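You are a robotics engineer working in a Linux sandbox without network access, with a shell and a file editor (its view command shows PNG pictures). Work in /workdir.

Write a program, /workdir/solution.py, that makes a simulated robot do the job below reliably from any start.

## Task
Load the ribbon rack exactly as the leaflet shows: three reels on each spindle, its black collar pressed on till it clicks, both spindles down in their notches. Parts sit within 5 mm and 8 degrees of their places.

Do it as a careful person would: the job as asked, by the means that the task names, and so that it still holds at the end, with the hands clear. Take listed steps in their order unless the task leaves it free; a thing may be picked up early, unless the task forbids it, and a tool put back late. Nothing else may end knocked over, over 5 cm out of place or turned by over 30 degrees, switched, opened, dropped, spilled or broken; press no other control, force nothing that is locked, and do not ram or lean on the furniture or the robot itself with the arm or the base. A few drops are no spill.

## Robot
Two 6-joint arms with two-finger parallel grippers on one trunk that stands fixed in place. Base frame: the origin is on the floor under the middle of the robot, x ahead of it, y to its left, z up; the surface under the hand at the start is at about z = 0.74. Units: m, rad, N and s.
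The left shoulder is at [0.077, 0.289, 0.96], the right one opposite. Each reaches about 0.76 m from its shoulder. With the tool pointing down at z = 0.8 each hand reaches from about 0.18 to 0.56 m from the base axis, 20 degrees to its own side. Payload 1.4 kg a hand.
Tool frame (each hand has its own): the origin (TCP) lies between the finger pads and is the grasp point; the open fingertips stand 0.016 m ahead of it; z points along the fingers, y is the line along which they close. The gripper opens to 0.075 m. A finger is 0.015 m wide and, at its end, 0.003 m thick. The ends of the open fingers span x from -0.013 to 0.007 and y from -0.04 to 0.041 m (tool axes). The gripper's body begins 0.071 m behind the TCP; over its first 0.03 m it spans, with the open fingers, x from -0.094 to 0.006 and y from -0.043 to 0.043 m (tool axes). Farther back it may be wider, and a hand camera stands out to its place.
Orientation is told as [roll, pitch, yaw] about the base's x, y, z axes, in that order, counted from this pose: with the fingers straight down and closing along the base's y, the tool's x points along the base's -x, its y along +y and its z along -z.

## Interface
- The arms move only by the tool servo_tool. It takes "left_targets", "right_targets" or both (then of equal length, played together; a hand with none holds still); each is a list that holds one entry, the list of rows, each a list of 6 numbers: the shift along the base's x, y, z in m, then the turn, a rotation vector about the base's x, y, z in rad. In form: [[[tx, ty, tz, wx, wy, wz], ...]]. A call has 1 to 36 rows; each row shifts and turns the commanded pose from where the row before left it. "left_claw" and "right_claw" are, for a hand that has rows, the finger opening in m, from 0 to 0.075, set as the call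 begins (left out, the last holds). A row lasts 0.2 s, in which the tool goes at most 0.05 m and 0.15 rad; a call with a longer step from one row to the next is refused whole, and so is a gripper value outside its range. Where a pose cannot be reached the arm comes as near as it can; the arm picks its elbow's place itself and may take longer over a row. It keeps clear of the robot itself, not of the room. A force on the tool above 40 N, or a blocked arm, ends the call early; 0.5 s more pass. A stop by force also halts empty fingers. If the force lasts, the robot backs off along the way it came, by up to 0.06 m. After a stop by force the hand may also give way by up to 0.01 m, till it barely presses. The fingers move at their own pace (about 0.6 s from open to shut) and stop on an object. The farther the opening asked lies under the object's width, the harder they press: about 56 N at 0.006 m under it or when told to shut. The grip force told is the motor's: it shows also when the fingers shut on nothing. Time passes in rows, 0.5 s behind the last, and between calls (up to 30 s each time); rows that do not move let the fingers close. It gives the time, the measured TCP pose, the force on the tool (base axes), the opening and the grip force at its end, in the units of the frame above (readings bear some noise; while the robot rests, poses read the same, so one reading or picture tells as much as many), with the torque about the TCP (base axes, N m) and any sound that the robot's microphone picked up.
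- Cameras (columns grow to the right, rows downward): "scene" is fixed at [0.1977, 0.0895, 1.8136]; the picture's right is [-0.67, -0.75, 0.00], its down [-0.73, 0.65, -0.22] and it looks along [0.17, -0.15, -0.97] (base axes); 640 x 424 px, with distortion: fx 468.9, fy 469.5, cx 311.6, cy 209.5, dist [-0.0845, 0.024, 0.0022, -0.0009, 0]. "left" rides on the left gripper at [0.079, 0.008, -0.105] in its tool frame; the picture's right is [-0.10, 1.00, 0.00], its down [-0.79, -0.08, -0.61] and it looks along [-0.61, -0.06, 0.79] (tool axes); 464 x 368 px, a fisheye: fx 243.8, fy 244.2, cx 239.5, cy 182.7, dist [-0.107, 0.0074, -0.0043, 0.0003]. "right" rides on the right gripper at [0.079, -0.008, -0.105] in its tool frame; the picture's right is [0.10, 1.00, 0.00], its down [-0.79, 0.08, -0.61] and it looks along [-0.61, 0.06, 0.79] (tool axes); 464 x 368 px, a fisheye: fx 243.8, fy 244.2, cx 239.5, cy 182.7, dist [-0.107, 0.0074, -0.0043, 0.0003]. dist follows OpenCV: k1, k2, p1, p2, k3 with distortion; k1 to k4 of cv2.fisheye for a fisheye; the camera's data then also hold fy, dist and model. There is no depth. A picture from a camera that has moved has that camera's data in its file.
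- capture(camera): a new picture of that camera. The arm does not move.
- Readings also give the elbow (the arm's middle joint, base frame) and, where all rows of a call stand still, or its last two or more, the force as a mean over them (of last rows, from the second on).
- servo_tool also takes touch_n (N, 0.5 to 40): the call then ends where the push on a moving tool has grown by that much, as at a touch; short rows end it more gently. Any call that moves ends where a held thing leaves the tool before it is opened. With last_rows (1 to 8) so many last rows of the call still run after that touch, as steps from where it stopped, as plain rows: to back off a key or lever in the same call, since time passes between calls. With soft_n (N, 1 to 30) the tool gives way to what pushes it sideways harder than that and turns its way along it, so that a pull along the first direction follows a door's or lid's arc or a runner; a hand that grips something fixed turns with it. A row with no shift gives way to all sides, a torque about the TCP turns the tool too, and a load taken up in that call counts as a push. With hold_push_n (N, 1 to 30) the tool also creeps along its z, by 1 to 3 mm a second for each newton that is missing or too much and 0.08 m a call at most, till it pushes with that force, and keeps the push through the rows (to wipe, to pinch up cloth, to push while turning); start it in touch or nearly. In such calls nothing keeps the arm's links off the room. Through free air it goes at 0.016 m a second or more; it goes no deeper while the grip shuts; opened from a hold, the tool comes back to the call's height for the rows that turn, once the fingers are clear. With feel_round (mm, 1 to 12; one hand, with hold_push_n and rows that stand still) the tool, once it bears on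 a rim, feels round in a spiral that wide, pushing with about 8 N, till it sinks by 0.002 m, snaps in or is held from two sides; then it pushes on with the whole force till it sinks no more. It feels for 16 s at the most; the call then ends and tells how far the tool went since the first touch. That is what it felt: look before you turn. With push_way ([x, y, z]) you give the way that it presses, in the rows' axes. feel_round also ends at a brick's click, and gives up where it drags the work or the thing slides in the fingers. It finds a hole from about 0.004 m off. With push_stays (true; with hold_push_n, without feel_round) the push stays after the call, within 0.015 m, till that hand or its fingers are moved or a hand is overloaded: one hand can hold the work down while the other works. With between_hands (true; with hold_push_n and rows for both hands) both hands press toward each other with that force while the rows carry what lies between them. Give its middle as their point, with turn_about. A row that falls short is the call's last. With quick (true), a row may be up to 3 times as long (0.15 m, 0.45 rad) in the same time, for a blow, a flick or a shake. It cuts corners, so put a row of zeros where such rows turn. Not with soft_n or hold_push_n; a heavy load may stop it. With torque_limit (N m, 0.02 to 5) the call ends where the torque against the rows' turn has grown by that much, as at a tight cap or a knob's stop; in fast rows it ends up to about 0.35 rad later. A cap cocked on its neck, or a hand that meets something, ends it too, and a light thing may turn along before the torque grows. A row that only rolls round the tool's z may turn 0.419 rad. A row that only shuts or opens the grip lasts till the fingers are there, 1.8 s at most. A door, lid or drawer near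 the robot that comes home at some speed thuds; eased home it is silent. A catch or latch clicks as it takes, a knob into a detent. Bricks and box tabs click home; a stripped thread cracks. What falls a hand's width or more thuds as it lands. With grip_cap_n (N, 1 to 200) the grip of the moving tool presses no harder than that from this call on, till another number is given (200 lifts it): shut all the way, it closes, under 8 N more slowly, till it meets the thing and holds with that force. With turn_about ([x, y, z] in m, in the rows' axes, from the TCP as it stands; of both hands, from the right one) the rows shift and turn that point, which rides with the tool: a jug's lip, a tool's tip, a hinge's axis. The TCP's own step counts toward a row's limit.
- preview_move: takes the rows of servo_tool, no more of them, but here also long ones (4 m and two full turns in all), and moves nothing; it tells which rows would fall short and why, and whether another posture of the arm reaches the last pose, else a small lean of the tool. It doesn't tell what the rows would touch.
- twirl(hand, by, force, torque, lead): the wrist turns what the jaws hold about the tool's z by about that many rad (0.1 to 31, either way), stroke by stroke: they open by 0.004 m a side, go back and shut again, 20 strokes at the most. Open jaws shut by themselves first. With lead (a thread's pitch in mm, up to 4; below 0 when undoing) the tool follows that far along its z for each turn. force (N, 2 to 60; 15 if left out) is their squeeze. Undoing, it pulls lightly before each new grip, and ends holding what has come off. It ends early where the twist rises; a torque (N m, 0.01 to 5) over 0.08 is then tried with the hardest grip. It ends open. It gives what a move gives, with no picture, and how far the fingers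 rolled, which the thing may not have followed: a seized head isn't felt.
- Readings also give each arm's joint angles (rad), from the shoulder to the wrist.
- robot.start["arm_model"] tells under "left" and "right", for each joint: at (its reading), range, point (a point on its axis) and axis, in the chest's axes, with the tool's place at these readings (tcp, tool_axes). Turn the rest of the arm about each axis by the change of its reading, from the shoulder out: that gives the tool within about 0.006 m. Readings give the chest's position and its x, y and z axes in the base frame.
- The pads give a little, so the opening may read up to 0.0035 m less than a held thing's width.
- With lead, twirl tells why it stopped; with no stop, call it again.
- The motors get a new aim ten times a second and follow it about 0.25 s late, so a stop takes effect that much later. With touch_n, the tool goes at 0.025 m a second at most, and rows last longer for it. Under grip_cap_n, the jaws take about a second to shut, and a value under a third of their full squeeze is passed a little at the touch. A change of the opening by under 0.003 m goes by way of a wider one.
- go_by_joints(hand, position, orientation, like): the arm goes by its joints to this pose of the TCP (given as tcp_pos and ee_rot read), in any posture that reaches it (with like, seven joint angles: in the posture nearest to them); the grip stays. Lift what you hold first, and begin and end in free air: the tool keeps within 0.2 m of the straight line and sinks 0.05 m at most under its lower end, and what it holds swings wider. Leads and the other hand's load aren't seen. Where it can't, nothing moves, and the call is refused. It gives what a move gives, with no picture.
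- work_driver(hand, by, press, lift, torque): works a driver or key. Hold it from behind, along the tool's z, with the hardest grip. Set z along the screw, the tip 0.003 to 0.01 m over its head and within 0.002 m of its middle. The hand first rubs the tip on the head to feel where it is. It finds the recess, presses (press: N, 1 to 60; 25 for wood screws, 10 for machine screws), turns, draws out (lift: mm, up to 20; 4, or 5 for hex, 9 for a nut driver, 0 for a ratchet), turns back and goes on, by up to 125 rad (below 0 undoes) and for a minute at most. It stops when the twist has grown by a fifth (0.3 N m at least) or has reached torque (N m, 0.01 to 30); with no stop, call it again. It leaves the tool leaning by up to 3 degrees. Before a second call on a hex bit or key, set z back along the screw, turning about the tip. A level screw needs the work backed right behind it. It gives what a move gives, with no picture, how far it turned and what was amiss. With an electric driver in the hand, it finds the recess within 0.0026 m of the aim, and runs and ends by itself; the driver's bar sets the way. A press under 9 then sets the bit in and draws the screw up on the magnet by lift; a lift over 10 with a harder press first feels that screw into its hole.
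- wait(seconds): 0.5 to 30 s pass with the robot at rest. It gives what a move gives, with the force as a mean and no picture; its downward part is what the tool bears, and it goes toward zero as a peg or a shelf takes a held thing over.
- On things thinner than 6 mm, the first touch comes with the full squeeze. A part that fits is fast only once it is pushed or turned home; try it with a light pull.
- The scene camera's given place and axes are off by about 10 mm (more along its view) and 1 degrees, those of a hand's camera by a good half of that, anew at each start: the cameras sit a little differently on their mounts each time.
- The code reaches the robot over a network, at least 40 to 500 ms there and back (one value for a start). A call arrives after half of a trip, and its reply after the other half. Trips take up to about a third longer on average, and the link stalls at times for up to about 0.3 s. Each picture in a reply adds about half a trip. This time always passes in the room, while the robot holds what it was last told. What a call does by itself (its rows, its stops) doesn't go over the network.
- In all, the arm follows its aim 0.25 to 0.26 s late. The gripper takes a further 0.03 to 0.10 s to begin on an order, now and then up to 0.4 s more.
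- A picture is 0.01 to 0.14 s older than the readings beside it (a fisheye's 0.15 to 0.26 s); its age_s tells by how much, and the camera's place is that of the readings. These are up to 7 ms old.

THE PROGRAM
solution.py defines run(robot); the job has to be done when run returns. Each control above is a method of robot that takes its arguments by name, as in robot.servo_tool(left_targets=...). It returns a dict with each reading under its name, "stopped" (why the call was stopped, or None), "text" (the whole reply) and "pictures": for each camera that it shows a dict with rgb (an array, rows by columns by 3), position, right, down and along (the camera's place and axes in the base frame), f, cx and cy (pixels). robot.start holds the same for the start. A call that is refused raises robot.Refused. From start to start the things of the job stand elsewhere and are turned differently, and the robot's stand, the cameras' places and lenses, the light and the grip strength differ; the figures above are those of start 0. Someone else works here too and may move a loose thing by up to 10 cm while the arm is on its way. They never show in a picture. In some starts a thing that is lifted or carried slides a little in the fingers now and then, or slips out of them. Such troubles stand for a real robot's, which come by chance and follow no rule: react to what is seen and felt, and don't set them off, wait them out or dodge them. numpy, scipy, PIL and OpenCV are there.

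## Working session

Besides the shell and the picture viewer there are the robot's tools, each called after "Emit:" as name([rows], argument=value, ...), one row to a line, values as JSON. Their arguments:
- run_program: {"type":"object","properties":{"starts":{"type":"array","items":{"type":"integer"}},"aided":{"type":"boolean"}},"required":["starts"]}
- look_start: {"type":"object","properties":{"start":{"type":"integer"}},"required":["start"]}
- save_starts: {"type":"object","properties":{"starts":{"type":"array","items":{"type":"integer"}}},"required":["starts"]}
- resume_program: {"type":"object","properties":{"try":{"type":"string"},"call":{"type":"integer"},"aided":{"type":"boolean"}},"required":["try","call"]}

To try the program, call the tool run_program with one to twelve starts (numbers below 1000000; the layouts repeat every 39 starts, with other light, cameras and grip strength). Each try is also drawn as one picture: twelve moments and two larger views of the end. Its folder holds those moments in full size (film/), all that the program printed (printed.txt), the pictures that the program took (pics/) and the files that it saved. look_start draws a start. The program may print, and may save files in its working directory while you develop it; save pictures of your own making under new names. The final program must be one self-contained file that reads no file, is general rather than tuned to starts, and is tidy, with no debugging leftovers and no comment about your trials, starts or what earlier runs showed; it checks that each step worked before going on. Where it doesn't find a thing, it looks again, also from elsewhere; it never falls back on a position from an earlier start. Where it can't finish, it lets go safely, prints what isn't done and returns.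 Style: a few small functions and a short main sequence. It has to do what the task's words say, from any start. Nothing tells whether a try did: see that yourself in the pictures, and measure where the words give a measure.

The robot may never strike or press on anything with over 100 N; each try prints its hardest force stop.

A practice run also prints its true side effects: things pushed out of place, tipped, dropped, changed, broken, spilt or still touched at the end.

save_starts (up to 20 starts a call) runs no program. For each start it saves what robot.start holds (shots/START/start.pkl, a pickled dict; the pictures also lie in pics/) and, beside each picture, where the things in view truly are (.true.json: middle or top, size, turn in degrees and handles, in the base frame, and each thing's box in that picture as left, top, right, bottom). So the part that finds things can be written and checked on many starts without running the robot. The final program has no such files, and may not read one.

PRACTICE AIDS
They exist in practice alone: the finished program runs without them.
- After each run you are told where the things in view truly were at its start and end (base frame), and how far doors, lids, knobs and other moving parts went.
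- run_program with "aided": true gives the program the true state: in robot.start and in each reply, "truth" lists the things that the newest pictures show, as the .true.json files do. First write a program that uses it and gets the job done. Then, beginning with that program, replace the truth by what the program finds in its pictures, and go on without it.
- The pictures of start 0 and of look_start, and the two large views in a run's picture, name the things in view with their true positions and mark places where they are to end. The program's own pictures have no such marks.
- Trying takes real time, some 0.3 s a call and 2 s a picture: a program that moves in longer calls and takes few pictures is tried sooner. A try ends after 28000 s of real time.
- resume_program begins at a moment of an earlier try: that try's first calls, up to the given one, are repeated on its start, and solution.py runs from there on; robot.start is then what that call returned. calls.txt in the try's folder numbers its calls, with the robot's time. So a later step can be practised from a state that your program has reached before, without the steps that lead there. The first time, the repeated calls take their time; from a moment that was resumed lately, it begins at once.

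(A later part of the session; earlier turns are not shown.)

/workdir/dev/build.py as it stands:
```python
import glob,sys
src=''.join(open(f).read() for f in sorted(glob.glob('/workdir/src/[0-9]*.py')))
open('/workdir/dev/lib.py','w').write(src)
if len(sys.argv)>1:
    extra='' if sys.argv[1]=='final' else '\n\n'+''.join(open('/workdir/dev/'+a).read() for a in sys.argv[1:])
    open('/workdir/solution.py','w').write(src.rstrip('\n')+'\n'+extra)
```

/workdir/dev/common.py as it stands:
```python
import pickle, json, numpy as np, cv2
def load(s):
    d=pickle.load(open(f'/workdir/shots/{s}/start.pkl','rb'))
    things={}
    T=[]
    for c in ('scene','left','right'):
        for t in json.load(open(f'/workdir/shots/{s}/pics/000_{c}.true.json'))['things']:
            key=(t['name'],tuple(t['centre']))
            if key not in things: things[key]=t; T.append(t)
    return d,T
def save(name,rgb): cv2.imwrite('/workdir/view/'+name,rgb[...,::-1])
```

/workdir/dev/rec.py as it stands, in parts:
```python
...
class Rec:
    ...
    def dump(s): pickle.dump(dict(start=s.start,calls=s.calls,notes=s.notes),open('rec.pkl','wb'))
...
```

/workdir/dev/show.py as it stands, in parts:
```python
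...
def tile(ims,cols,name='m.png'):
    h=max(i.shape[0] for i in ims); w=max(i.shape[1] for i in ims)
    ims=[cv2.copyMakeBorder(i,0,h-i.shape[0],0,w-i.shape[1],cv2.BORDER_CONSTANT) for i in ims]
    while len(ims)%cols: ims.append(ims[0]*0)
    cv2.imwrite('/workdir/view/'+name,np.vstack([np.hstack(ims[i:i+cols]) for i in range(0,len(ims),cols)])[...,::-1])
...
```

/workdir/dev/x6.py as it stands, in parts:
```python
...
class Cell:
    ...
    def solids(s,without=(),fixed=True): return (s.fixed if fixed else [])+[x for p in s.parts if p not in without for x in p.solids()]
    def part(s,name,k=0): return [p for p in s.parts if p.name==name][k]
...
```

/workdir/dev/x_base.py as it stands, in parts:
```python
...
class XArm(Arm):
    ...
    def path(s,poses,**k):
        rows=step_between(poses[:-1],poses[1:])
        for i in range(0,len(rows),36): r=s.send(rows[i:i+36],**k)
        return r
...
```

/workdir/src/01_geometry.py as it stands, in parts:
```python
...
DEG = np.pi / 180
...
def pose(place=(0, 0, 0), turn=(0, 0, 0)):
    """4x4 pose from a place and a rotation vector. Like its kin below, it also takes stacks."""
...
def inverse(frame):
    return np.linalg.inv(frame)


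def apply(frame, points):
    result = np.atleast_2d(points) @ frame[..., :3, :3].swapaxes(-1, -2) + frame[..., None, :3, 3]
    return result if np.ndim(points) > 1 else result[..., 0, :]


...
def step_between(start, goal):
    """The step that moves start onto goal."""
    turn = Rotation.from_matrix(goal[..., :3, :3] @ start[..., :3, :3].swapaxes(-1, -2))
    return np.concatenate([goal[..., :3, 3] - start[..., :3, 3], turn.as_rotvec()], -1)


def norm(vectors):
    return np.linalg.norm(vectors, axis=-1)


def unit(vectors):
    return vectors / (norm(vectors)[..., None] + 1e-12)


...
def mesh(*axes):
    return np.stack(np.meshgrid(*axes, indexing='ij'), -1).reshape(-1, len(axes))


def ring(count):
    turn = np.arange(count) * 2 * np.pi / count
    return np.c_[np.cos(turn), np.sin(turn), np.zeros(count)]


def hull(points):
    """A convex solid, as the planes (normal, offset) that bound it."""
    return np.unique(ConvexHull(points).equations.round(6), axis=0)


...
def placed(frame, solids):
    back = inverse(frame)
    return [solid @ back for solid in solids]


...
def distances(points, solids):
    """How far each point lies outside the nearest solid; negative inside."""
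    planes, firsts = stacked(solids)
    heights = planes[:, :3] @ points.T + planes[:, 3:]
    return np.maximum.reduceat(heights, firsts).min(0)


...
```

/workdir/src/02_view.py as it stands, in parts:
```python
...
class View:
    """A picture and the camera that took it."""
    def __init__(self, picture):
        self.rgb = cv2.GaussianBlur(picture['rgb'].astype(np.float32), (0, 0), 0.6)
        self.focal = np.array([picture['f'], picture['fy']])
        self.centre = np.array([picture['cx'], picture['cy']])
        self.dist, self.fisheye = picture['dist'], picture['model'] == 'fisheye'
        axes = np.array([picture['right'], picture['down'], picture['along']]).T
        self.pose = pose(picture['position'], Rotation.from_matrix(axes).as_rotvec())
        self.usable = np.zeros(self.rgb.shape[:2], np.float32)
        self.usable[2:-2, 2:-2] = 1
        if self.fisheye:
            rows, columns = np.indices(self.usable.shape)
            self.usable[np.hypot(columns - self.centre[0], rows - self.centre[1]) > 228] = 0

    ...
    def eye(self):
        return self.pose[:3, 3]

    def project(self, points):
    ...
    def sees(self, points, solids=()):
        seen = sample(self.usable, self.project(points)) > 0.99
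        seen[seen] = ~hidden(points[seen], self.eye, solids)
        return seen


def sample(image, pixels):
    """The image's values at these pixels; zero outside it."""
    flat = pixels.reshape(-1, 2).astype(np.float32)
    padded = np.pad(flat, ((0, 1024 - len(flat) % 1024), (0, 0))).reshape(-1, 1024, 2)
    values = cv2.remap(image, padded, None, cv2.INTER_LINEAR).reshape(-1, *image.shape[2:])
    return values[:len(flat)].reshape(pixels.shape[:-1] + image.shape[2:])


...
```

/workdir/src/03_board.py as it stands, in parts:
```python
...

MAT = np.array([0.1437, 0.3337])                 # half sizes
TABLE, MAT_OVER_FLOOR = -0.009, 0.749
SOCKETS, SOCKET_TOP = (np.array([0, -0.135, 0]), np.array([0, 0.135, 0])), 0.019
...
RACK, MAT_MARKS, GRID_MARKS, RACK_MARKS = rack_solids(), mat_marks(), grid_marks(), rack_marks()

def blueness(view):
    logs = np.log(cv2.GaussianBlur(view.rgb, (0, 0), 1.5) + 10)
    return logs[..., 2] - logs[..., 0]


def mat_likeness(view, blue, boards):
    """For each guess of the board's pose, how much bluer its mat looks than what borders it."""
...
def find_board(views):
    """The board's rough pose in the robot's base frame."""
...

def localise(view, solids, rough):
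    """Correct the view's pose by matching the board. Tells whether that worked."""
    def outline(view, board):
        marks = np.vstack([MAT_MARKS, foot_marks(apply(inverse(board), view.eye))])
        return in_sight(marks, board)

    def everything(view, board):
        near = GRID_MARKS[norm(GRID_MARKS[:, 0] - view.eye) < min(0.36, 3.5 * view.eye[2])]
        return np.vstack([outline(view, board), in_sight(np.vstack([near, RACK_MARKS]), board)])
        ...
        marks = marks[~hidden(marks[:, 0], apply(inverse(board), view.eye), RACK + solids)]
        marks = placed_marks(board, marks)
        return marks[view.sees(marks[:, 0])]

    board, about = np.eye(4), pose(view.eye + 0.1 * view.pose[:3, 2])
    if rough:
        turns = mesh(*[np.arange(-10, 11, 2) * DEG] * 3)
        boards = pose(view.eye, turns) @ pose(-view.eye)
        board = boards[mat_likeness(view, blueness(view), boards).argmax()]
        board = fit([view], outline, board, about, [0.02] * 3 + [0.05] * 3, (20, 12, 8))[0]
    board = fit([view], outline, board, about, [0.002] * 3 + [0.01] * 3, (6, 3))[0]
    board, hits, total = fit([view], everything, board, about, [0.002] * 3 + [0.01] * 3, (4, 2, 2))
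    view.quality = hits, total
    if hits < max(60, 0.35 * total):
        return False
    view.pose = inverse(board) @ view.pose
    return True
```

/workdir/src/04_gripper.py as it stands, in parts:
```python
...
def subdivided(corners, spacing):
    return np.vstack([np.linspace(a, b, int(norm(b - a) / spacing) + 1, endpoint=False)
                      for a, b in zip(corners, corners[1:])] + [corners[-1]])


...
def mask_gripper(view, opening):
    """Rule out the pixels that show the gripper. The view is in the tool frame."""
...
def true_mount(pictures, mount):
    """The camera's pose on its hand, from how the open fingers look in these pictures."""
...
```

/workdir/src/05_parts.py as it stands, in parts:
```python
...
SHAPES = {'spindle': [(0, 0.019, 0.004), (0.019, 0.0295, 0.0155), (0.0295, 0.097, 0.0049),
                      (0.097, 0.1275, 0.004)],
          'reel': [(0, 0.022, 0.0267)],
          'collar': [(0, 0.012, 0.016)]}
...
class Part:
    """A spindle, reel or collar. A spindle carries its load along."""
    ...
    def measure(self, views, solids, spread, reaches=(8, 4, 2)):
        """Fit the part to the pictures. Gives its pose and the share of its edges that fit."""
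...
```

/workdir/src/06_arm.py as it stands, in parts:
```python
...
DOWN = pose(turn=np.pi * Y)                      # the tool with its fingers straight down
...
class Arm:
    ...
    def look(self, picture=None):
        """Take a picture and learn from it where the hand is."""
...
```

View /workdir/view/m.png

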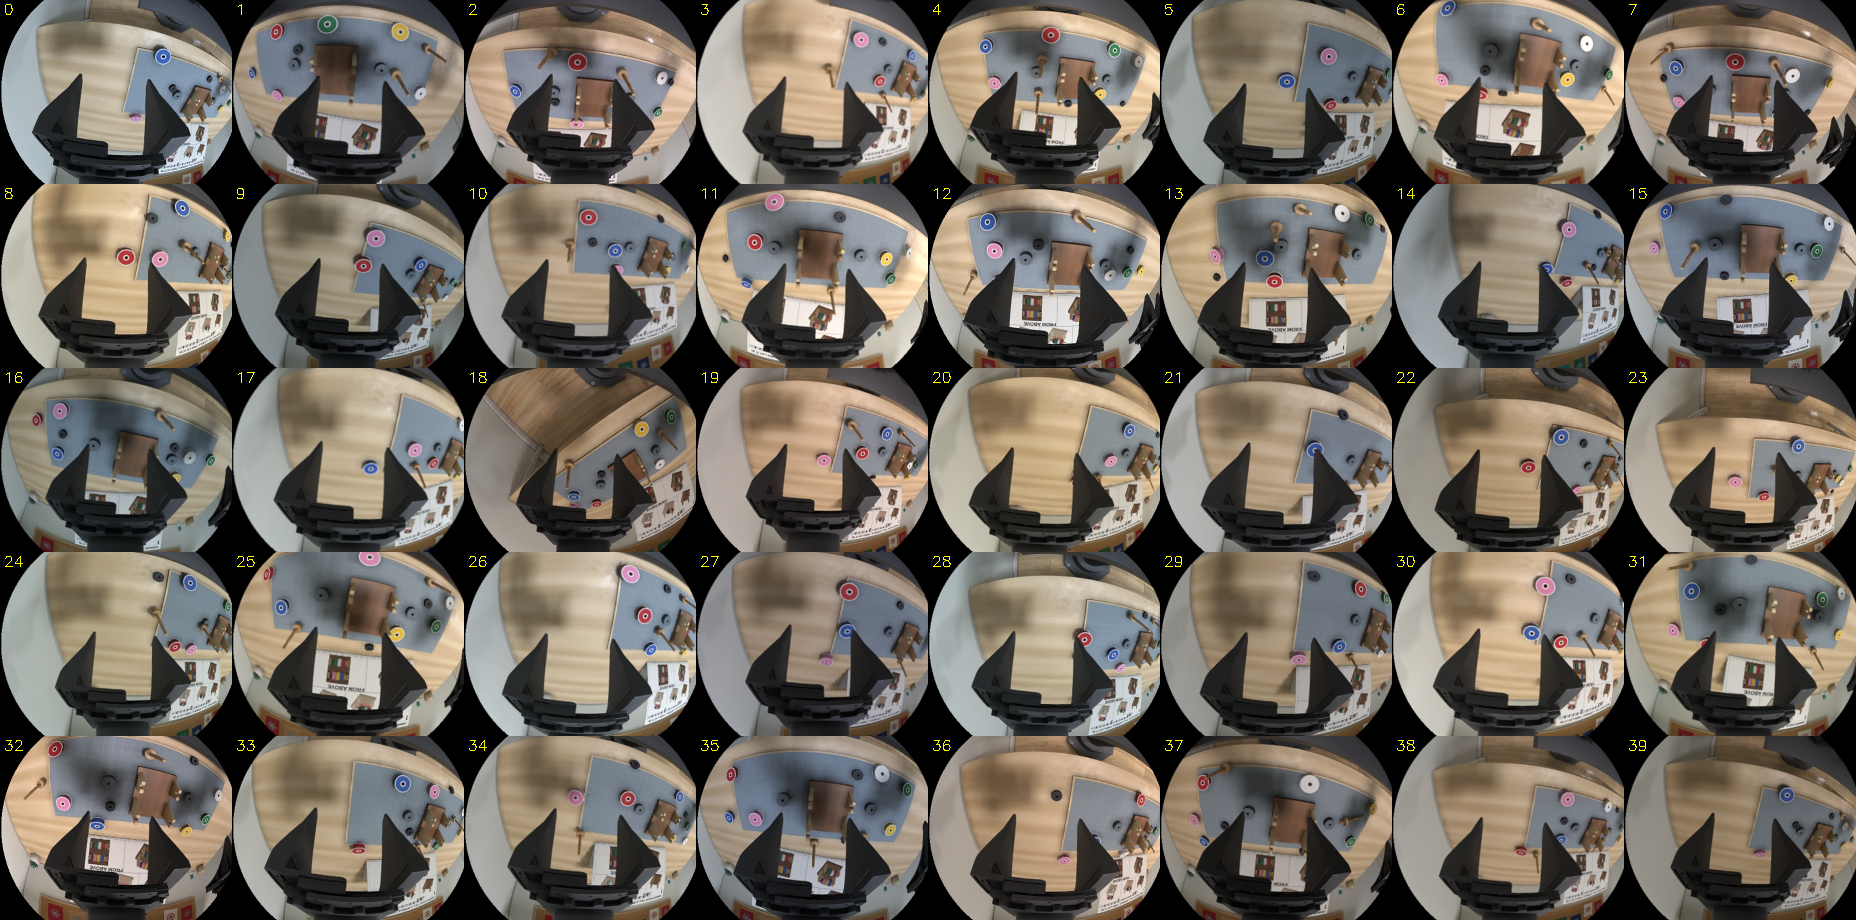

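```bash
cd /workdir && cat > dev/startviews.py <<'E'
import sys,pickle; sys.path.insert(0,'/workdir/dev')
from lib import *
from common import load
def rd(s,n): return pose(s[n+'_tcp_pos'],Rotation.from_euler('xyz',s[n+'_ee_rot']).as_rotvec())@DOWN
def truth_parts(T):
    b=[x for x in T if 'rack' in x['name']]
    if not b: return None,None
    b=b[0]; tb=pose(np.r_[b['centre'][:2],.749],(b['yaw']+90)*DEG*Z)@pose(-.02*X)
    out=[]
    for x in T:
        w=x['name'].split(); name=w[0] if w[-1]=='reel' else w[-1]
        out.append((name,apply(inverse(tb),x['centre']),x['tilt'],x['yaw']-b['yaw']-90))
    return tb,out
def start_views(s):
    d,T=load(s); tb,parts=truth_parts(T)
    if tb is None: return None
    board=find_board([View(p) for p in d['pictures'].values()]); views={}
    for n in ('left','right'):
        v=View(d['pictures'][n]); m=inverse(rd(d,n))@v.pose; m2=true_mount([d['pictures'][n]],m); m=m if m2 is None else m2
        v.pose=m; mask_gripper(v,.075); v.pose=inverse(board)@rd(d,n)@m
        if localise(v,[],True): views[n]=v
    v=View(d['pictures']['scene']); v.pose=inverse(board)@v.pose
    if localise(v,[],True): views['scene']=v
    return dict(views=views,parts=parts,board=board,tb=tb)
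if __name__=='__main__':
    for s in range(40):
        r=start_views(s)
        if r: print(s,list(r['views'])); pickle.dump(r,open('/workdir/shots/%d/views.pkl'%s,'wb'))
E
time python3 dev/startviews.py | tr '\n' ' '; du -sh shots; df -h /workdir | tail -1
```

```text
0 ['left', 'right', 'scene'] 1 ['left', 'right', 'scene'] 2 ['left', 'right', 'scene'] 3 ['left', 'right', 'scene'] 4 ['left', 'right', 'scene'] 5 ['left', 'right', 'scene'] 6 ['left', 'right', 'scene'] 7 ['left', 'right', 'scene'] 8 ['left', 'right', 'scene'] 9 ['left', 'right', 'scene'] 10 ['left', 'right', 'scene'] 11 ['left', 'right', 'scene'] 12 ['left', 'right', 'scene'] 13 ['left', 'right', 'scene'] 14 ['left', 'right', 'scene'] 15 ['left', 'right', 'scene'] 16 ['left', 'right', 'scene'] 17 ['left', 'right', 'scene'] 18 ['left', 'right', 'scene'] 19 ['left', 'right', 'scene'] 21 ['left', 'right', 'scene'] 22 ['left', 'right', 'scene'] 24 ['left', 'right', 'scene'] 25 ['left', 'right', 'scene'] 26 ['left', 'right', 'scene'] 27 ['left', 'right', 'scene'] 28 ['left', 'right', 'scene'] 29 ['left', 'right', 'scene'] 30 ['left', 'right', 'scene'] 31 ['left', 'right', 'scene'] 32 ['left', 'right', 'scene'] 33 ['left', 'right', 'scene'] 34 ['left', 'right', 'scene'] 35 ['left', 'right', 'scene'] 36 ['left', 'right', 'scene'] 37 ['left', 'right', 'scene'] 38 ['left', 'right', 'scene'] 39 ['left', 'right', 'scene'] 459M	shots
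/dev/vda        252G  2.0G   80G   3% /
real	1m26.181s
user	1m20.404s
sys	0m9.343s
```

```bash
cd /workdir && cat > dev/t_col.py <<'E'
import sys,pickle,os; sys.path.insert(0,'/workdir/dev')
from lib import *
np.set_printoptions(precision=2,suppress=True,linewidth=200)
from collections import defaultdict
D=defaultdict(list)
def feat(c,ref):
    l=np.log(c+8)-np.log(ref+8); return np.array([l[0]-l[1],l[2]-l[1],l.mean()])
pts=mesh(np.linspace(-.13,.13,14),np.linspace(-.32,.32,33),[0])
for s in range(40):
    f='/workdir/shots/%d/views.pkl'%s
    if not os.path.exists(f): continue
    r=pickle.load(open(f,'rb'))
    for n,v in r['views'].items():
        ok=v.sees(pts,RACK); c=sample(v.rgb,v.project(pts[ok]))
        ref=np.median(c,0); 
        D[n=='scene','ref'].append(np.r_[np.log(ref[[0,2]]/ref[1]),ref.mean()/100])
        tab=mesh([-.12,0,.12],[-.38,.38],[-.009]); ok=v.sees(tab)
        for c in sample(v.rgb,v.project(tab[ok])): D[n=='scene','table'].append(feat(c,ref))
        for name,c,tilt,yaw in r['parts']:
            if tilt>2 or name in('rack','board','leaflet'): continue
            if name=='spindle': P=[c+ring(12)*.011-.0345*Z, c+np.outer(np.linspace(-.02,.05,8),Z)]
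            elif name=='collar': P=[c+ring(12)*.010+.006*Z]
            else: P=[c+ring(12)*.016+.011*Z]
            for k,p in enumerate(P):
                if v.sees(p,RACK).all() and (n=='scene' or norm(c-v.eye)<.45): D[n=='scene',name+str(k)].append(feat(np.median(sample(v.rgb,v.project(p)),0),ref))
for k in sorted(D):
    a=np.array(D[k]); print(k,len(a),'med',np.median(a,0),'p10',np.percentile(a,10,axis=0),'p90',np.percentile(a,90,axis=0))
import matplotlib; 
E
python3 dev/t_col.py
```

```text
(False, 'blue0') 20 med [-0.34  0.5  -0.33] p10 [-0.36  0.48 -0.47] p90 [-0.29  0.52 -0.3 ]
(False, 'collar0') 46 med [ 0.06 -0.   -0.7 ] p10 [ 0.04 -0.02 -1.07] p90 [ 0.06  0.02 -0.6 ]
(False, 'green0') 37 med [-0.67 -0.42 -0.57] p10 [-0.7  -0.45 -0.89] p90 [-0.6  -0.38 -0.46]
(False, 'pink0') 15 med [0.52 0.19 0.18] p10 [0.49 0.17 0.15] p90 [0.54 0.21 0.27]
(False, 'red0') 19 med [ 1.22  0.08 -0.54] p10 [ 1.09  0.05 -0.89] p90 [ 1.25  0.09 -0.45]
(False, 'ref') 76 med [-0.06  0.07  1.28] p10 [-0.12  0.02  1.08] p90 [-0.01  0.13  1.51]
(False, 'spindle0') 66 med [ 0.27 -0.34 -0.04] p10 [ 0.24 -0.39 -0.42] p90 [ 0.29 -0.28  0.12]
(False, 'spindle1') 66 med [ 0.31 -0.41 -0.54] p10 [ 0.29 -0.45 -0.68] p90 [ 0.33 -0.36 -0.38]
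(False, 'table') 354 med [ 0.18 -0.24  0.24] p10 [ 0.16 -0.29 -0.  ] p90 [ 0.21 -0.2   0.34]
(False, 'white0') 35 med [ 0.07 -0.06  0.45] p10 [ 0.05 -0.08  0.09] p90 [ 0.08 -0.04  0.57]
(False, 'yellow0') 24 med [ 0.26 -1.1  -0.  ] p10 [ 0.25 -1.14 -0.37] p90 [ 0.28 -1.01  0.1 ]
(True, 'blue0') 35 med [-0.29  0.48 -0.33] p10 [-0.32  0.13 -0.4 ] p90 [-0.06  0.51 -0.21]
(True, 'collar0') 63 med [ 0.05  0.01 -0.69] p10 [ 0.04 -0.03 -0.84] p90 [ 0.07  0.03 -0.54]
(True, 'green0') 38 med [-0.58 -0.39 -0.52] p10 [-0.65 -0.42 -0.91] p90 [-0.43 -0.27 -0.4 ]
(True, 'pink0') 30 med [0.5  0.18 0.19] p10 [0.41 0.16 0.14] p90 [0.53 0.2  0.38]
(True, 'red0') 33 med [ 1.11  0.06 -0.47] p10 [ 0.24 -0.01 -0.56] p90 [ 1.22  0.07 -0.36]
(True, 'ref') 38 med [-0.07  0.08  1.25] p10 [-0.1   0.    1.05] p90 [0.01 0.12 1.44]
(True, 'spindle0') 71 med [ 0.25 -0.3   0.01] p10 [ 0.2  -0.35 -0.36] p90 [ 0.28 -0.23  0.13]
(True, 'spindle1') 73 med [ 0.28 -0.36 -0.43] p10 [ 0.24 -0.41 -0.62] p90 [ 0.32 -0.28 -0.26]
(True, 'table') 224 med [ 0.18 -0.23  0.21] p10 [ 0.05 -0.28 -0.8 ] p90 [ 0.2  -0.02  0.44]
(True, 'white0') 33 med [ 0.07 -0.05  0.46] p10 [ 0.05 -0.07 -0.09] p90 [ 0.08 -0.03  0.56]
(True, 'yellow0') 34 med [ 0.25 -0.98  0.05] p10 [ 0.18 -1.06 -0.29] p90 [ 0.27 -0.76  0.17]Traceback (most recent call last):
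  File "/workdir/dev/t_col.py", line 28, in <module>
    import matplotlib;
    ^^^^^^^^^^^^^^^^^
ModuleNotFoundError: No module named 'matplotlib'
```

```bash
cd /workdir && git init -q 2>/dev/null; printf 'runs/\nshots/\nview/\nstart0/\n__pycache__/\n' > .gitignore; git add -A >/dev/null 2>&1; git -c user.name=d -c user.email=d@d commit -qm wip; git mv src/07_plan.py src/08_plan.py; git mv src/06_arm.py src/07_arm.py
cat > src/06_find.py <<'E'

# ---------------------------------------------------------------- finding things

# Colours against the mat's, in logarithms: red over green, blue over green, brightness.
TINTS = {'red': (1.18, 0.08, -0.6), 'white': (0.07, -0.06, 0.4), 'green': (-0.65, -0.42, -0.6),
         'blue': (-0.33, 0.5, -0.4), 'yellow': (0.26, -1.08, -0.1), 'pink': (0.52, 0.19, 0.1),
         'collar': (0.06, 0, -0.95), 'spindle': (0.3, -0.39, -0.45)}
CELL = 0.004
AREA = np.arange(-0.26, 0.33, CELL), np.arange(-0.54, 0.54, CELL)
LYING = pose(0.0184 * Z, 96.7 * DEG * Y)         # a spindle on its flange and tip


def tints(view):
    """The picture in the terms of TINTS."""
    logs, spots = np.log(view.rgb + 8), GRID_MARKS[::9, 0] + 0.006
    mat = sample(logs, view.project(spots[view.sees(spots)]))
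    return (logs - np.median(mat, 0)) @ np.float32([[1, 0, 1 / 3], [-1, -1, 1 / 3], [0, 1, 1 / 3]])


def likeness(tint, name):
    return np.exp(-0.5 * (((tint - TINTS[name]) / (0.12, 0.12, 0.4)) ** 2).sum(-1))


def resting(places, radius):
    """How a disc lies at these places: flat, or aslant from the board's edge to the table."""
    beyond = (places - np.clip(places, -BOARD, BOARD)) * [1, 1, 0]
    out = norm(beyond)[..., None]
    tilt = np.arcsin(np.minimum(-TABLE / (radius + out + 1e-9), 0.6)) * (out > 0) * (out < radius)
    level = np.where(out < radius, -out * np.tan(tilt), TABLE * (out > 0))
    return pose(places * [1, 1, 0] + level * Z, np.cross(Z, unit(beyond)) * tilt)


def presence(views, part, frames):
    """How much the pictures look as if the part had each of these poses, from 0 to 1."""
    inner, outer = np.concatenate([
        [ring(8) * reach + height * Z for reach in (0.6 * radius, radius + 0.006)]
        for low, high, radius in SHAPES[part.kind]
        for height in np.linspace(high, low, 1 + int((high - low) / 0.025), endpoint=False)], 1)
    scores = np.zeros((len(views), len(frames)))
    for score, view in zip(scores, views):
        near = view.sees(apply(frames, part.height / 2 * Z))
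        pixels = [view.project(apply(frames[near], points)) for points in (inner, outer)]
        inside, outside = (sample(view.tints, at) for at in pixels)
        seen = sample(view.usable, pixels[0]) * sample(view.usable, pixels[1]) > 0.99
        score[near] = (seen * likeness(inside, part.name) * np.minimum(norm(inside - outside) / 0.3, 1)).mean(1)
    return np.sort(scores, 0)[-2:].mean(0)


def likely_places(views, part, taken, count):
    """The places where a patch of the part's colour stands out most."""
    places = resting(mesh(*AREA, [0]), 0)[:, :3, 3]
    size, level = {'reel': (0.014, 0.022), 'collar': (0.008, 0.008), 'spindle': (0.005, 0.025)}[part.kind]
    score = 0
    for view in views:
        pixels = view.project(places + level * Z).reshape(len(AREA[0]), -1, 2)
        patch = likeness(sample(view.tints, pixels), part.name) * sample(view.usable, pixels)
        narrow, wide = (cv2.GaussianBlur(patch, (0, 0), k * size / CELL) for k in (1, 2.5))
        score = score + np.maximum(narrow - wide, 0)
    peaks = np.flatnonzero((score == cv2.dilate(score, np.ones((5, 5)))) & (score > 0.02))
    peaks = peaks[distances(places[peaks] + 0.01 * Z, taken) > 0.008]
    return places[peaks[np.argsort(-score.flat[peaks])[:count]]]


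def find_part(views, part, others):
    """Look for a loose part in the pictures, apart from the other solids. Gives its pose or None."""
    spindle = part.kind == 'spindle'
    places = likely_places(views, part, RACK + others, 12 if spindle else 5)
    nearby = mesh(*[np.linspace(-0.012, 0.012, 9)] * 2, [0])
    guesses = [resting(places[:, None] + nearby, 0 if spindle else SHAPES[part.kind][0][2])]
    if spindle:
        turns = pose(turn=np.arange(0, 360, 5)[:, None, None] * DEG * Z)
        along = pose(mesh(np.arange(-0.12, 0, 0.012), [-0.005, 0, 0.005], [0]))
        guesses.append(resting(places, 0)[:, None] @ (turns @ along @ LYING).reshape(-1, 4, 4))
    for groups in guesses:
        found = []
        for frames in groups:
            scores = presence(views, part, frames)
            found.append((scores.max(), frames[scores.argmax()]))
        for score, frame in sorted(found, key=lambda guess: -guess[0])[:3]:
            near = [view for view in views if view.sees(apply(frame, [part.height / 2 * Z]), RACK).all()]
            frame, share = Part(part.name, frame).measure(near, RACK + others, [0.004] * 3 + [0.05] * 3)
            LOG.append((score, share, frame))
    return None
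LOG = []
E
python3 - <<'E'
import re
p='/workdir/src/03_board.py'; s=open(p).read()
s=s.replace("MAT = np.array([0.1437, 0.3337])                 # half sizes\n","MAT, BOARD = np.array([0.1437, 0.3337]), np.array([0.15, 0.34, 0])     # half sizes\n")
open(p,'w').write(s)
p='/workdir/src/02_view.py'; s=open(p).read()
s=s.replace("""    values = cv2.remap(image, padded, None, cv2.INTER_LINEAR).reshape(-1, *image.shape[2:])""","""    values = cv2.remap(image, padded, None, cv2.INTER_LINEAR).reshape(-1, *image.shape[2:])""")
open(p,'w').write(s)
E
python3 dev/build.py; cat > dev/t_find.py <<'E'
import sys,pickle,os,time; sys.path.insert(0,'/workdir/dev')
import lib
from lib import *
np.set_printoptions(precision=2,suppress=True,linewidth=200)
names=sys.argv[1].split(',')
for s in eval(sys.argv[2]):
    f='/workdir/shots/%d/views.pkl'%s
    if not os.path.exists(f): continue
    r=pickle.load(open(f,'rb')); V=[v for n,v in r['views'].items()]
    for v in V: v.tints=tints(v)
    for name in names:
        lib.LOG.clear(); t=time.time(); p=Part(name,np.eye(4)); find_part(V,p,[]); t=time.time()-t
        T=np.array([c for n,c,_,_ in r['parts'] if n==name])
        print(s,name,'%.1fs'%t,'vis',[''.join(n[0] for n,v in r['views'].items() if v.sees(c[None],RACK)[0]) for c in T],' | '.join('%.2f %.2f %3.0f'%(a,b,1e3*norm(T-apply(f,p.height/2*Z)).min()) for a,b,f in lib.LOG))
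E
python3 dev/t_find.py red,white,green,blue,yellow,pink,collar,spindle "range(0,8)"
```

```text
0 red 0.2s vis ['ls'] 0.83 0.66   1
0 white 0.4s vis ['lrs'] 0.58 0.11 307 | 0.48 0.12 328 | 0.45 0.11 228
0 green 0.2s vis ['lrs'] 0.81 0.53   3
0 blue 0.2s vis ['lrs'] 0.94 0.75   1 | 0.04 0.16 478
0 yellow 0.2s vis ['rs'] 0.19 0.34  10
0 pink 0.2s vis ['lrs'] 0.85 0.45   1 | 0.10 0.33 291 | 0.09 0.16 494
0 collar 0.2s vis ['lrs', 'lrs'] 0.87 0.86   0 | 0.68 0.80   1 | 0.48 0.32 211
0 spindle 2.4s vis ['s', 'lrs'] 0.57 0.78   2 | 0.30 0.88   3 | 0.27 0.27  82 | 0.31 0.35 145 | 0.30 0.37 186 | 0.29 0.29  62
1 red 0.1s vis ['rs'] 0.74 0.59   1
1 white 0.2s vis ['lrs'] 0.95 0.45   1 | 0.59 0.17 464 | 0.54 0.12 285
1 green 0.1s vis ['lrs'] 0.72 0.58   1
1 blue 0.1s vis ['lrs'] 0.64 0.35   4
1 yellow 0.2s vis ['lrs'] 0.80 0.69   0
1 pink 0.3s vis ['lrs'] 0.88 0.46   2 | 0.06 0.50 255 | 0.06 0.34 225
1 collar 0.3s vis ['ls', 'lrs'] 0.91 0.78   0 | 0.83 0.67   6 | 0.61 0.27 194
1 spindle 2.6s vis ['lrs', 'lrs'] 0.52 0.78   1 | 0.40 0.85   0 | 0.20 0.45 321 | 0.34 0.28  79 | 0.33 0.31  72 | 0.32 0.28  62
2 red 0.2s vis ['lrs'] 0.49 0.59   3
2 white 0.4s vis ['lrs'] 0.98 0.50   1 | 0.43 0.09 506 | 0.40 0.08 381
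2 green 0.2s vis ['lrs'] 0.82 0.50   1
2 blue 0.1s vis ['lrs'] 0.93 0.58   2
2 yellow 0.1s vis ['s'] 0.25 0.51   1
2 pink 0.2s vis ['s'] 0.66 0.51   2 | 0.08 0.31 202 | 0.07 0.19 176
2 collar 0.4s vis ['lrs', 'lrs'] 0.97 0.71   1 | 0.77 0.34 187 | 0.58 0.54   1
2 spindle 3.2s vis ['lrs', 'lrs'] 0.49 0.76   2 | 0.45 0.72   2 | 0.25 0.18 132 | 0.34 0.34  55 | 0.33 0.34  78 | 0.30 0.36  99
3 red 0.2s vis ['lrs'] 0.60 0.57   1
3 white 0.3s vis ['ls'] 0.75 0.50   2 | 0.50 0.09 560 | 0.49 0.08 350
3 green 0.3s vis ['lrs'] 0.49 0.54   1 | 0.09 0.16 267 | 0.05 0.18 406
3 blue 0.4s vis ['lrs'] 0.66 0.69   1 | 0.04 0.14 391 | 0.03 0.09 485
3 yellow 0.2s vis ['ls'] 0.70 0.63   1
3 pink 0.4s vis ['rs'] 0.69 0.57   1 | 0.14 0.53 200 | 0.07 0.16 432
3 collar 0.2s vis ['ls', 'rs'] 0.57 0.87   1 | 0.49 0.82   2 | 0.38 0.14 220
3 spindle 2.6s vis ['lrs', 'rs'] 0.45 0.54   4 | 0.42 0.81   1 | 0.20 0.27 115 | 0.33 0.30  68 | 0.29 0.37  68 | 0.28 0.30  68
4 red 0.2s vis ['lrs'] 0.38 0.58   2
4 white 0.3s vis ['lrs'] 0.66 0.50   1 | 0.48 0.11 406 | 0.34 0.12 383
4 green 0.2s vis ['lrs'] 0.63 0.56   1 | 0.03 0.16 444
4 blue 0.1s vis ['lrs'] 0.37 0.35   2
4 yellow 0.1s vis ['lrs'] 0.30 0.42   1
4 pink 0.2s vis ['lrs'] 0.30 0.29   1 | 0.15 0.56 271 | 0.03 0.19 396
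4 collar 0.2s vis ['lrs', 'rs'] 0.62 0.89   1 | 0.47 0.88   1 | 0.46 0.37 215
4 spindle 2.2s vis ['lrs', 'lrs'] 0.30 0.72   1 | 0.29 0.73   1 | 0.25 0.69   2 | 0.32 0.44  73 | 0.31 0.42  74 | 0.30 0.42  72
5 red 0.2s vis ['lrs'] 0.70 0.56   1
5 white 0.4s vis ['ls'] 0.88 0.55   1 | 0.57 0.12 357 | 0.53 0.09 218
5 green 0.2s vis ['lrs'] 0.79 0.64   2
5 blue 0.3s vis ['lrs'] 0.73 0.50   2 | 0.05 0.16 401 | 0.03 0.18 580
5 yellow 0.2s vis ['lrs'] 0.77 0.53   1
5 pink 0.3s vis ['lrs'] 0.97 0.66   1 | 0.11 0.23 382 | 0.09 0.17 550
5 collar 0.3s vis ['s', 'rs'] 0.82 0.83   0 | 0.53 0.57  15 | 0.52 0.50 152
5 spindle 2.0s vis ['ls', 'ls'] 0.58 0.76   3 | 0.33 0.37  75 | 0.29 0.44 243 | 0.34 0.38 297 | 0.34 0.38 297 | 0.34 0.56   6
6 red 0.2s vis ['l'] 0.06 0.16  20
6 white 0.3s vis ['lrs'] 0.40 0.18 571 | 0.39 0.04 456 | 0.31 0.13 453
6 green 0.2s vis ['lrs'] 0.47 0.48   2 | 0.05 0.13 462
6 blue 0.1s vis ['rs'] 0.36 0.34  11
6 yellow 0.1s vis ['lrs'] 0.56 0.51   2
6 pink 0.2s vis ['lrs'] 0.43 0.32   2 | 0.08 0.12 183 | 0.07 0.07 312
6 collar 0.2s vis ['lrs', 'lr'] 0.76 0.77   1 | 0.59 0.42   5 | 0.35 0.21  92
6 spindle 2.4s vis ['lrs', 'lrs'] 0.41 0.78   2 | 0.40 0.79   2 | 0.31 0.55   7 | 0.31 0.32  66 | 0.31 0.42  56 | 0.31 0.30  62
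7 red 0.1s vis ['lrs'] 0.72 0.47   1
7 white 0.3s vis ['lrs'] 0.85 0.47   1 | 0.47 0.13 340 | 0.44 0.10 394
7 green 0.1s vis ['ls'] 0.76 0.68   1
7 blue 0.2s vis ['lrs'] 0.86 0.71   1 | 0.04 0.24 424
7 yellow 0.2s vis ['lrs'] 0.68 0.55   1 | 0.04 0.22 551
7 pink 0.2s vis ['lrs'] 0.69 0.61   0 | 0.11 0.24 272 | 0.09 0.22 483
7 collar 0.3s vis ['lrs', 'lrs'] 0.85 0.83   0 | 0.58 0.81   0 | 0.54 0.31 383
7 spindle 2.7s vis ['lrs', 'rs'] 0.50 0.75   1 | 0.44 0.70   1 | 0.27 0.13 153 | 0.34 0.29  61 | 0.26 0.28  65 | 0.24 0.28 136bash: git: command not found
bash: git: command not found
bash: git: command not found
```

```bash
cd /workdir && mv src/07_plan.py src/08_plan.py && mv src/06_arm.py src/07_arm.py && python3 - <<'E'
p='/workdir/src/03_board.py'; s=open(p).read()
a=s.index("def blueness(view):"); b=s.index("def localise(")
s=s[:a]+'''# Pairs of points on either side of an outline; the first of each pair looks bluer.
MAT_PROBES = [np.vstack([MAT_MARKS[::6, 0] + unit(MAT_MARKS[::6, 2]) * reach, extra]) for reach, extra in (
    (0.015, mesh([-0.08, 0.02, 0.12], [-0.09, 0.09], [0])),
    (-0.015, mesh([-0.045, 0.02, 0.085], [-0.03, 0.03], [0.014])))]


def blue_rise(view, probes, frames):
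    """For each pose of the probes, how much bluer the first of the pairs look."""
    pixels = [view.project(apply(frames, points)) for points in probes]
    both = sample(view.usable, pixels[0]) * sample(view.usable, pixels[1]) > 0.99
    rise = sample(view.blueness, pixels[0]) - sample(view.blueness, pixels[1])
    return (np.clip(rise, -0.4, 0.4) * both).sum(1)


def search(views, probes, level, best, reach, count):
    """The level pose that suits the probes best, within reach of an (x, y, yaw)."""
    for reach, count in ((np.array(reach), count), (np.array(reach) * 3 / count, 9)):
        guesses = best + mesh(*[np.linspace(-1, 1, count)] * 3) * reach
        frames = pose(guesses * [1, 1, 0] + level * Z, guesses * Z)
        score = sum(blue_rise(view, probes, frames) for view in views)
        best = guesses[score.argmax()]
    return frames[score.argmax()]


def find_board(views):
    """The board's rough pose in the robot's base frame."""
    return search(views, MAT_PROBES, MAT_OVER_FLOOR, (0.45, 0, 0), (0.24, 0.3, 1.1), 23)


'''+s[b:]
s=s.replace("boards[mat_likeness(view, blueness(view), boards).argmax()]","boards[blue_rise(view, MAT_PROBES, boards).argmax()]")
open(p,'w').write(s)
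p='/workdir/src/02_view.py'; s=open(p).read()
s=s.replace("""        self.focal =""","""        self.logs = np.log(self.rgb + 8)
        self.blueness = cv2.GaussianBlur(self.logs[..., 2] - self.logs[..., 0], (0, 0), 1.5)
        self.focal =""")
open(p,'w').write(s)
p='/workdir/src/06_find.py'; s=open(p).read()
s=s.replace("""    logs, spots = np.log(view.rgb + 8), GRID_MARKS[::9, 0] + 0.006
    mat = sample(logs, view.project(spots[view.sees(spots)]))
    return (logs - np.median(mat, 0))""","""    spots = GRID_MARKS[::9, 0] + 0.006
    mat = sample(view.logs, view.project(spots[view.sees(spots)]))
    return (view.logs - np.median(mat, 0))""")
s+='''

LEAFLET = np.array([0.134, 0.21, 0.265])         # its top corner, from the middle of its foot


def leaflet_solid(frame, margin):
    corners = np.array([(0, 1, 0), (1, 1, 1), (2, 1, 0)]) * LEAFLET + (-margin, margin, 0)
    return placed(frame, [hull(np.vstack([corners, corners * [1, -1, 1]]))])


def find_leaflet(views):
    """The pose of the leaflet that stands behind the board."""
    slope, foot = LEAFLET * [1, 0, 1], np.outer(np.linspace(-0.2, 0.2, 17), Y)
    sides = np.array([side * Y for side in (-1, 1) for _ in range(8)])
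    edges = sides * LEAFLET + np.outer(np.tile(np.linspace(0.05, 0.6, 8), 2), slope)
    probes = np.vstack([foot + 0.04 * slope, edges - 0.012 * sides]), np.vstack([foot - 0.01 * X, edges + 0.012 * sides])
    return search(views, probes, TABLE, (0.22, 0, 0), (0.08, 0.2, 0.35), 15)
'''
open(p,'w').write(s)
E
python3 dev/build.py; python3 dev/startviews.py >/dev/null; cat > dev/t_leaf.py <<'E'
import sys,pickle,os,time; sys.path.insert(0,'/workdir/dev')
from lib import *
from show import tile
np.set_printoptions(precision=1,suppress=True,linewidth=200)
ims=[]
for s in range(40):
    f='/workdir/shots/%d/views.pkl'%s
    if not os.path.exists(f): continue
    r=pickle.load(open(f,'rb')); V=list(r['views'].values()); t=time.time()
    L=find_leaflet(V); T=[(c,y) for n,c,_,y in r['parts'] if n=='leaflet']
    b=step_between(r['tb'],r['board'])
    print(s,len(V),'%.1f'%(time.time()-t),b[:2]*1e3,'%.1f'%(b[5]/DEG),apply(L,.0965*X)[:2]*1e3,'%.1f'%(np.arctan2(L[1,0],L[0,0])/DEG),[(c[:2]*1e3,y) for c,y in T])
    v=r['views']['scene']; im=v.rgb.astype(np.uint8).copy(); P=v.project(apply(L,subdivided(np.array([(0,1,0),(1,1,1),(1,-1,1),(0,-1,0),(0,1,0)])*LEAFLET,.02)))
    cv2.polylines(im,[P.round().astype(np.int32)],False,(255,0,0),2); ims.append(cv2.resize(im,None,fx=.45,fy=.45,interpolation=cv2.INTER_AREA))
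tile(ims,7)
E
python3 dev/t_leaf.py
```

```text
0 3 0.2 [2.2 0.7] 2.1 [297.3  96.3] -4.7 []
1 3 0.2 [16.6 10.5] 2.1 [323.1  15.8] -7.6 [(array([323.,  18.]), -98.0)]
2 3 0.2 [ 2.2 -3.2] 0.0 [315.8 -45.8] 6.7 []
3 3 0.2 [-6.9  5.2] 0.0 [308.9  33.5] -3.0 [(array([310.,  37.]), -93.0)]
4 3 0.2 [2.4 9.8] 2.1 [323.1   5.8] -7.6 []
5 3 0.2 [ 8.5 -7.7] 0.0 [309.   -4.8] -2.9 []
6 3 0.2 [ 0.9 10.5] 0.0 [ 320.3 -117.8] 3.9 [(array([ 320., -119.]), -85.0)]
7 3 0.2 [-5.7 -2.5] 0.0 [308.4  17.5] -6.6 []
8 3 0.2 [ 0.9 -7.7] 0.0 [293.6  65.5] -1.0 [(array([292.,  68.]), -91.0)]
9 3 0.1 [-11.8  -2.5] 0.0 [327.4  -0.1] 5.9 []
10 3 0.2 [-5.5 -7.7] 0.0 [297.3 103.7] 4.7 []
11 3 0.2 [ 0.9 -7.7] 0.0 [330.6 -63.2] -9.6 [(array([330., -63.]), -99.0)]
12 3 0.2 [-5.5 -7.7] 0.0 [270.8 -11.4] -0.9 [(array([267., -12.]), -90.0)]
13 3 0.2 [2.4 0.7] 2.1 [316.4 -33.5] 3.0 [(array([317., -38.]), -86.0)]
14 3 0.2 [22.7  6.6] 3.7 [305.   63.8] -2.0 [(array([306.,  64.]), -91.0)]
15 3 0.2 [-14.7  -7.7] 0.0 [326.8  61.8] 8.7 [(array([329.,  65.]), -82.0)]
16 3 0.2 [10. -7.] 0.0 [330.3   7.8] 10.6 []
17 3 0.2 [-5.5  6.6] 0.0 [340.7 -16.1] 13.5 []
18 3 0.2 [ 2.6 19.2] 0.8 [310.6  95.1] -11.5 [(array([310.6,  95.5]), -102.0)]
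19 3 0.1 [  8.5 -12.3] 0.0 [339.2   4.9] -3.0 []
21 3 0.2 [-27.5   9.8] 0.0 [312.3 -60.6] 3.9 []
22 3 0.2 [-10.4  24.1] 0.0 [309.   21.9] 2.0 []
24 3 0.2 [0.9 2.1] 2.1 [316.4  -3.1] -1.9 [(array([318.,  -2.]), -91.0)]
25 3 0.2 [ 8.7 -9.1] -1.6 [305.   50.5] 2.0 [(array([304.,  49.]), -87.0)]
26 3 0.2 [ 0.9 -3.2] 0.0 [323.7  69.4] -3.7 [(array([323.,  67.]), -93.0)]
27 3 0.2 [ 8.5 -2.5] 2.1 [331.3 -20.3] -1.0 []
28 3 0.2 [ 2.2 -3.2] 2.1 [315.4 -53. ] -8.6 []
29 3 0.2 [ 8.7 -7.7] 0.0 [ 320.5 -104.5] -0.1 []
30 3 0.2 [0.9 6.6] 0.0 [301.  -13.1] -1.9 []
31 3 0.2 [ 8.7 -3.9] 0.0 [337.4  19.2] -11.6 [(array([337.,  21.]), -101.0)]
32 3 0.2 [ -6.9 -22.1] 1.6 [331.9 -50.5] -2.0 [(array([332., -52.]), -92.0)]
33 3 0.2 [-13.3   0.7] 0.0 [323.6 -20.4] 4.9 []
34 3 0.2 [0.7 2.1] 2.1 [289.6 -53.8] 2.0 []
35 3 0.1 [ 2.4 20.2] 0.0 [337.7 -54.9] -10.6 [(array([338., -62.]), -100.0)]
36 3 0.1 [-4.  -7.7] 0.0 [301.   82.3] -2.0 []
37 3 0.1 [  2.4 -17.5] -2.1 [286.2  28.6] 0.0 [(array([285.,  36.]), -90.0)]
38 3 0.1 [ 2.2 20.2] 0.0 [282.2 106. ] 1.0 []
39 3 0.2 [  2.2 -16.8] 0.0 [297.3  96.3] -4.7 []
```

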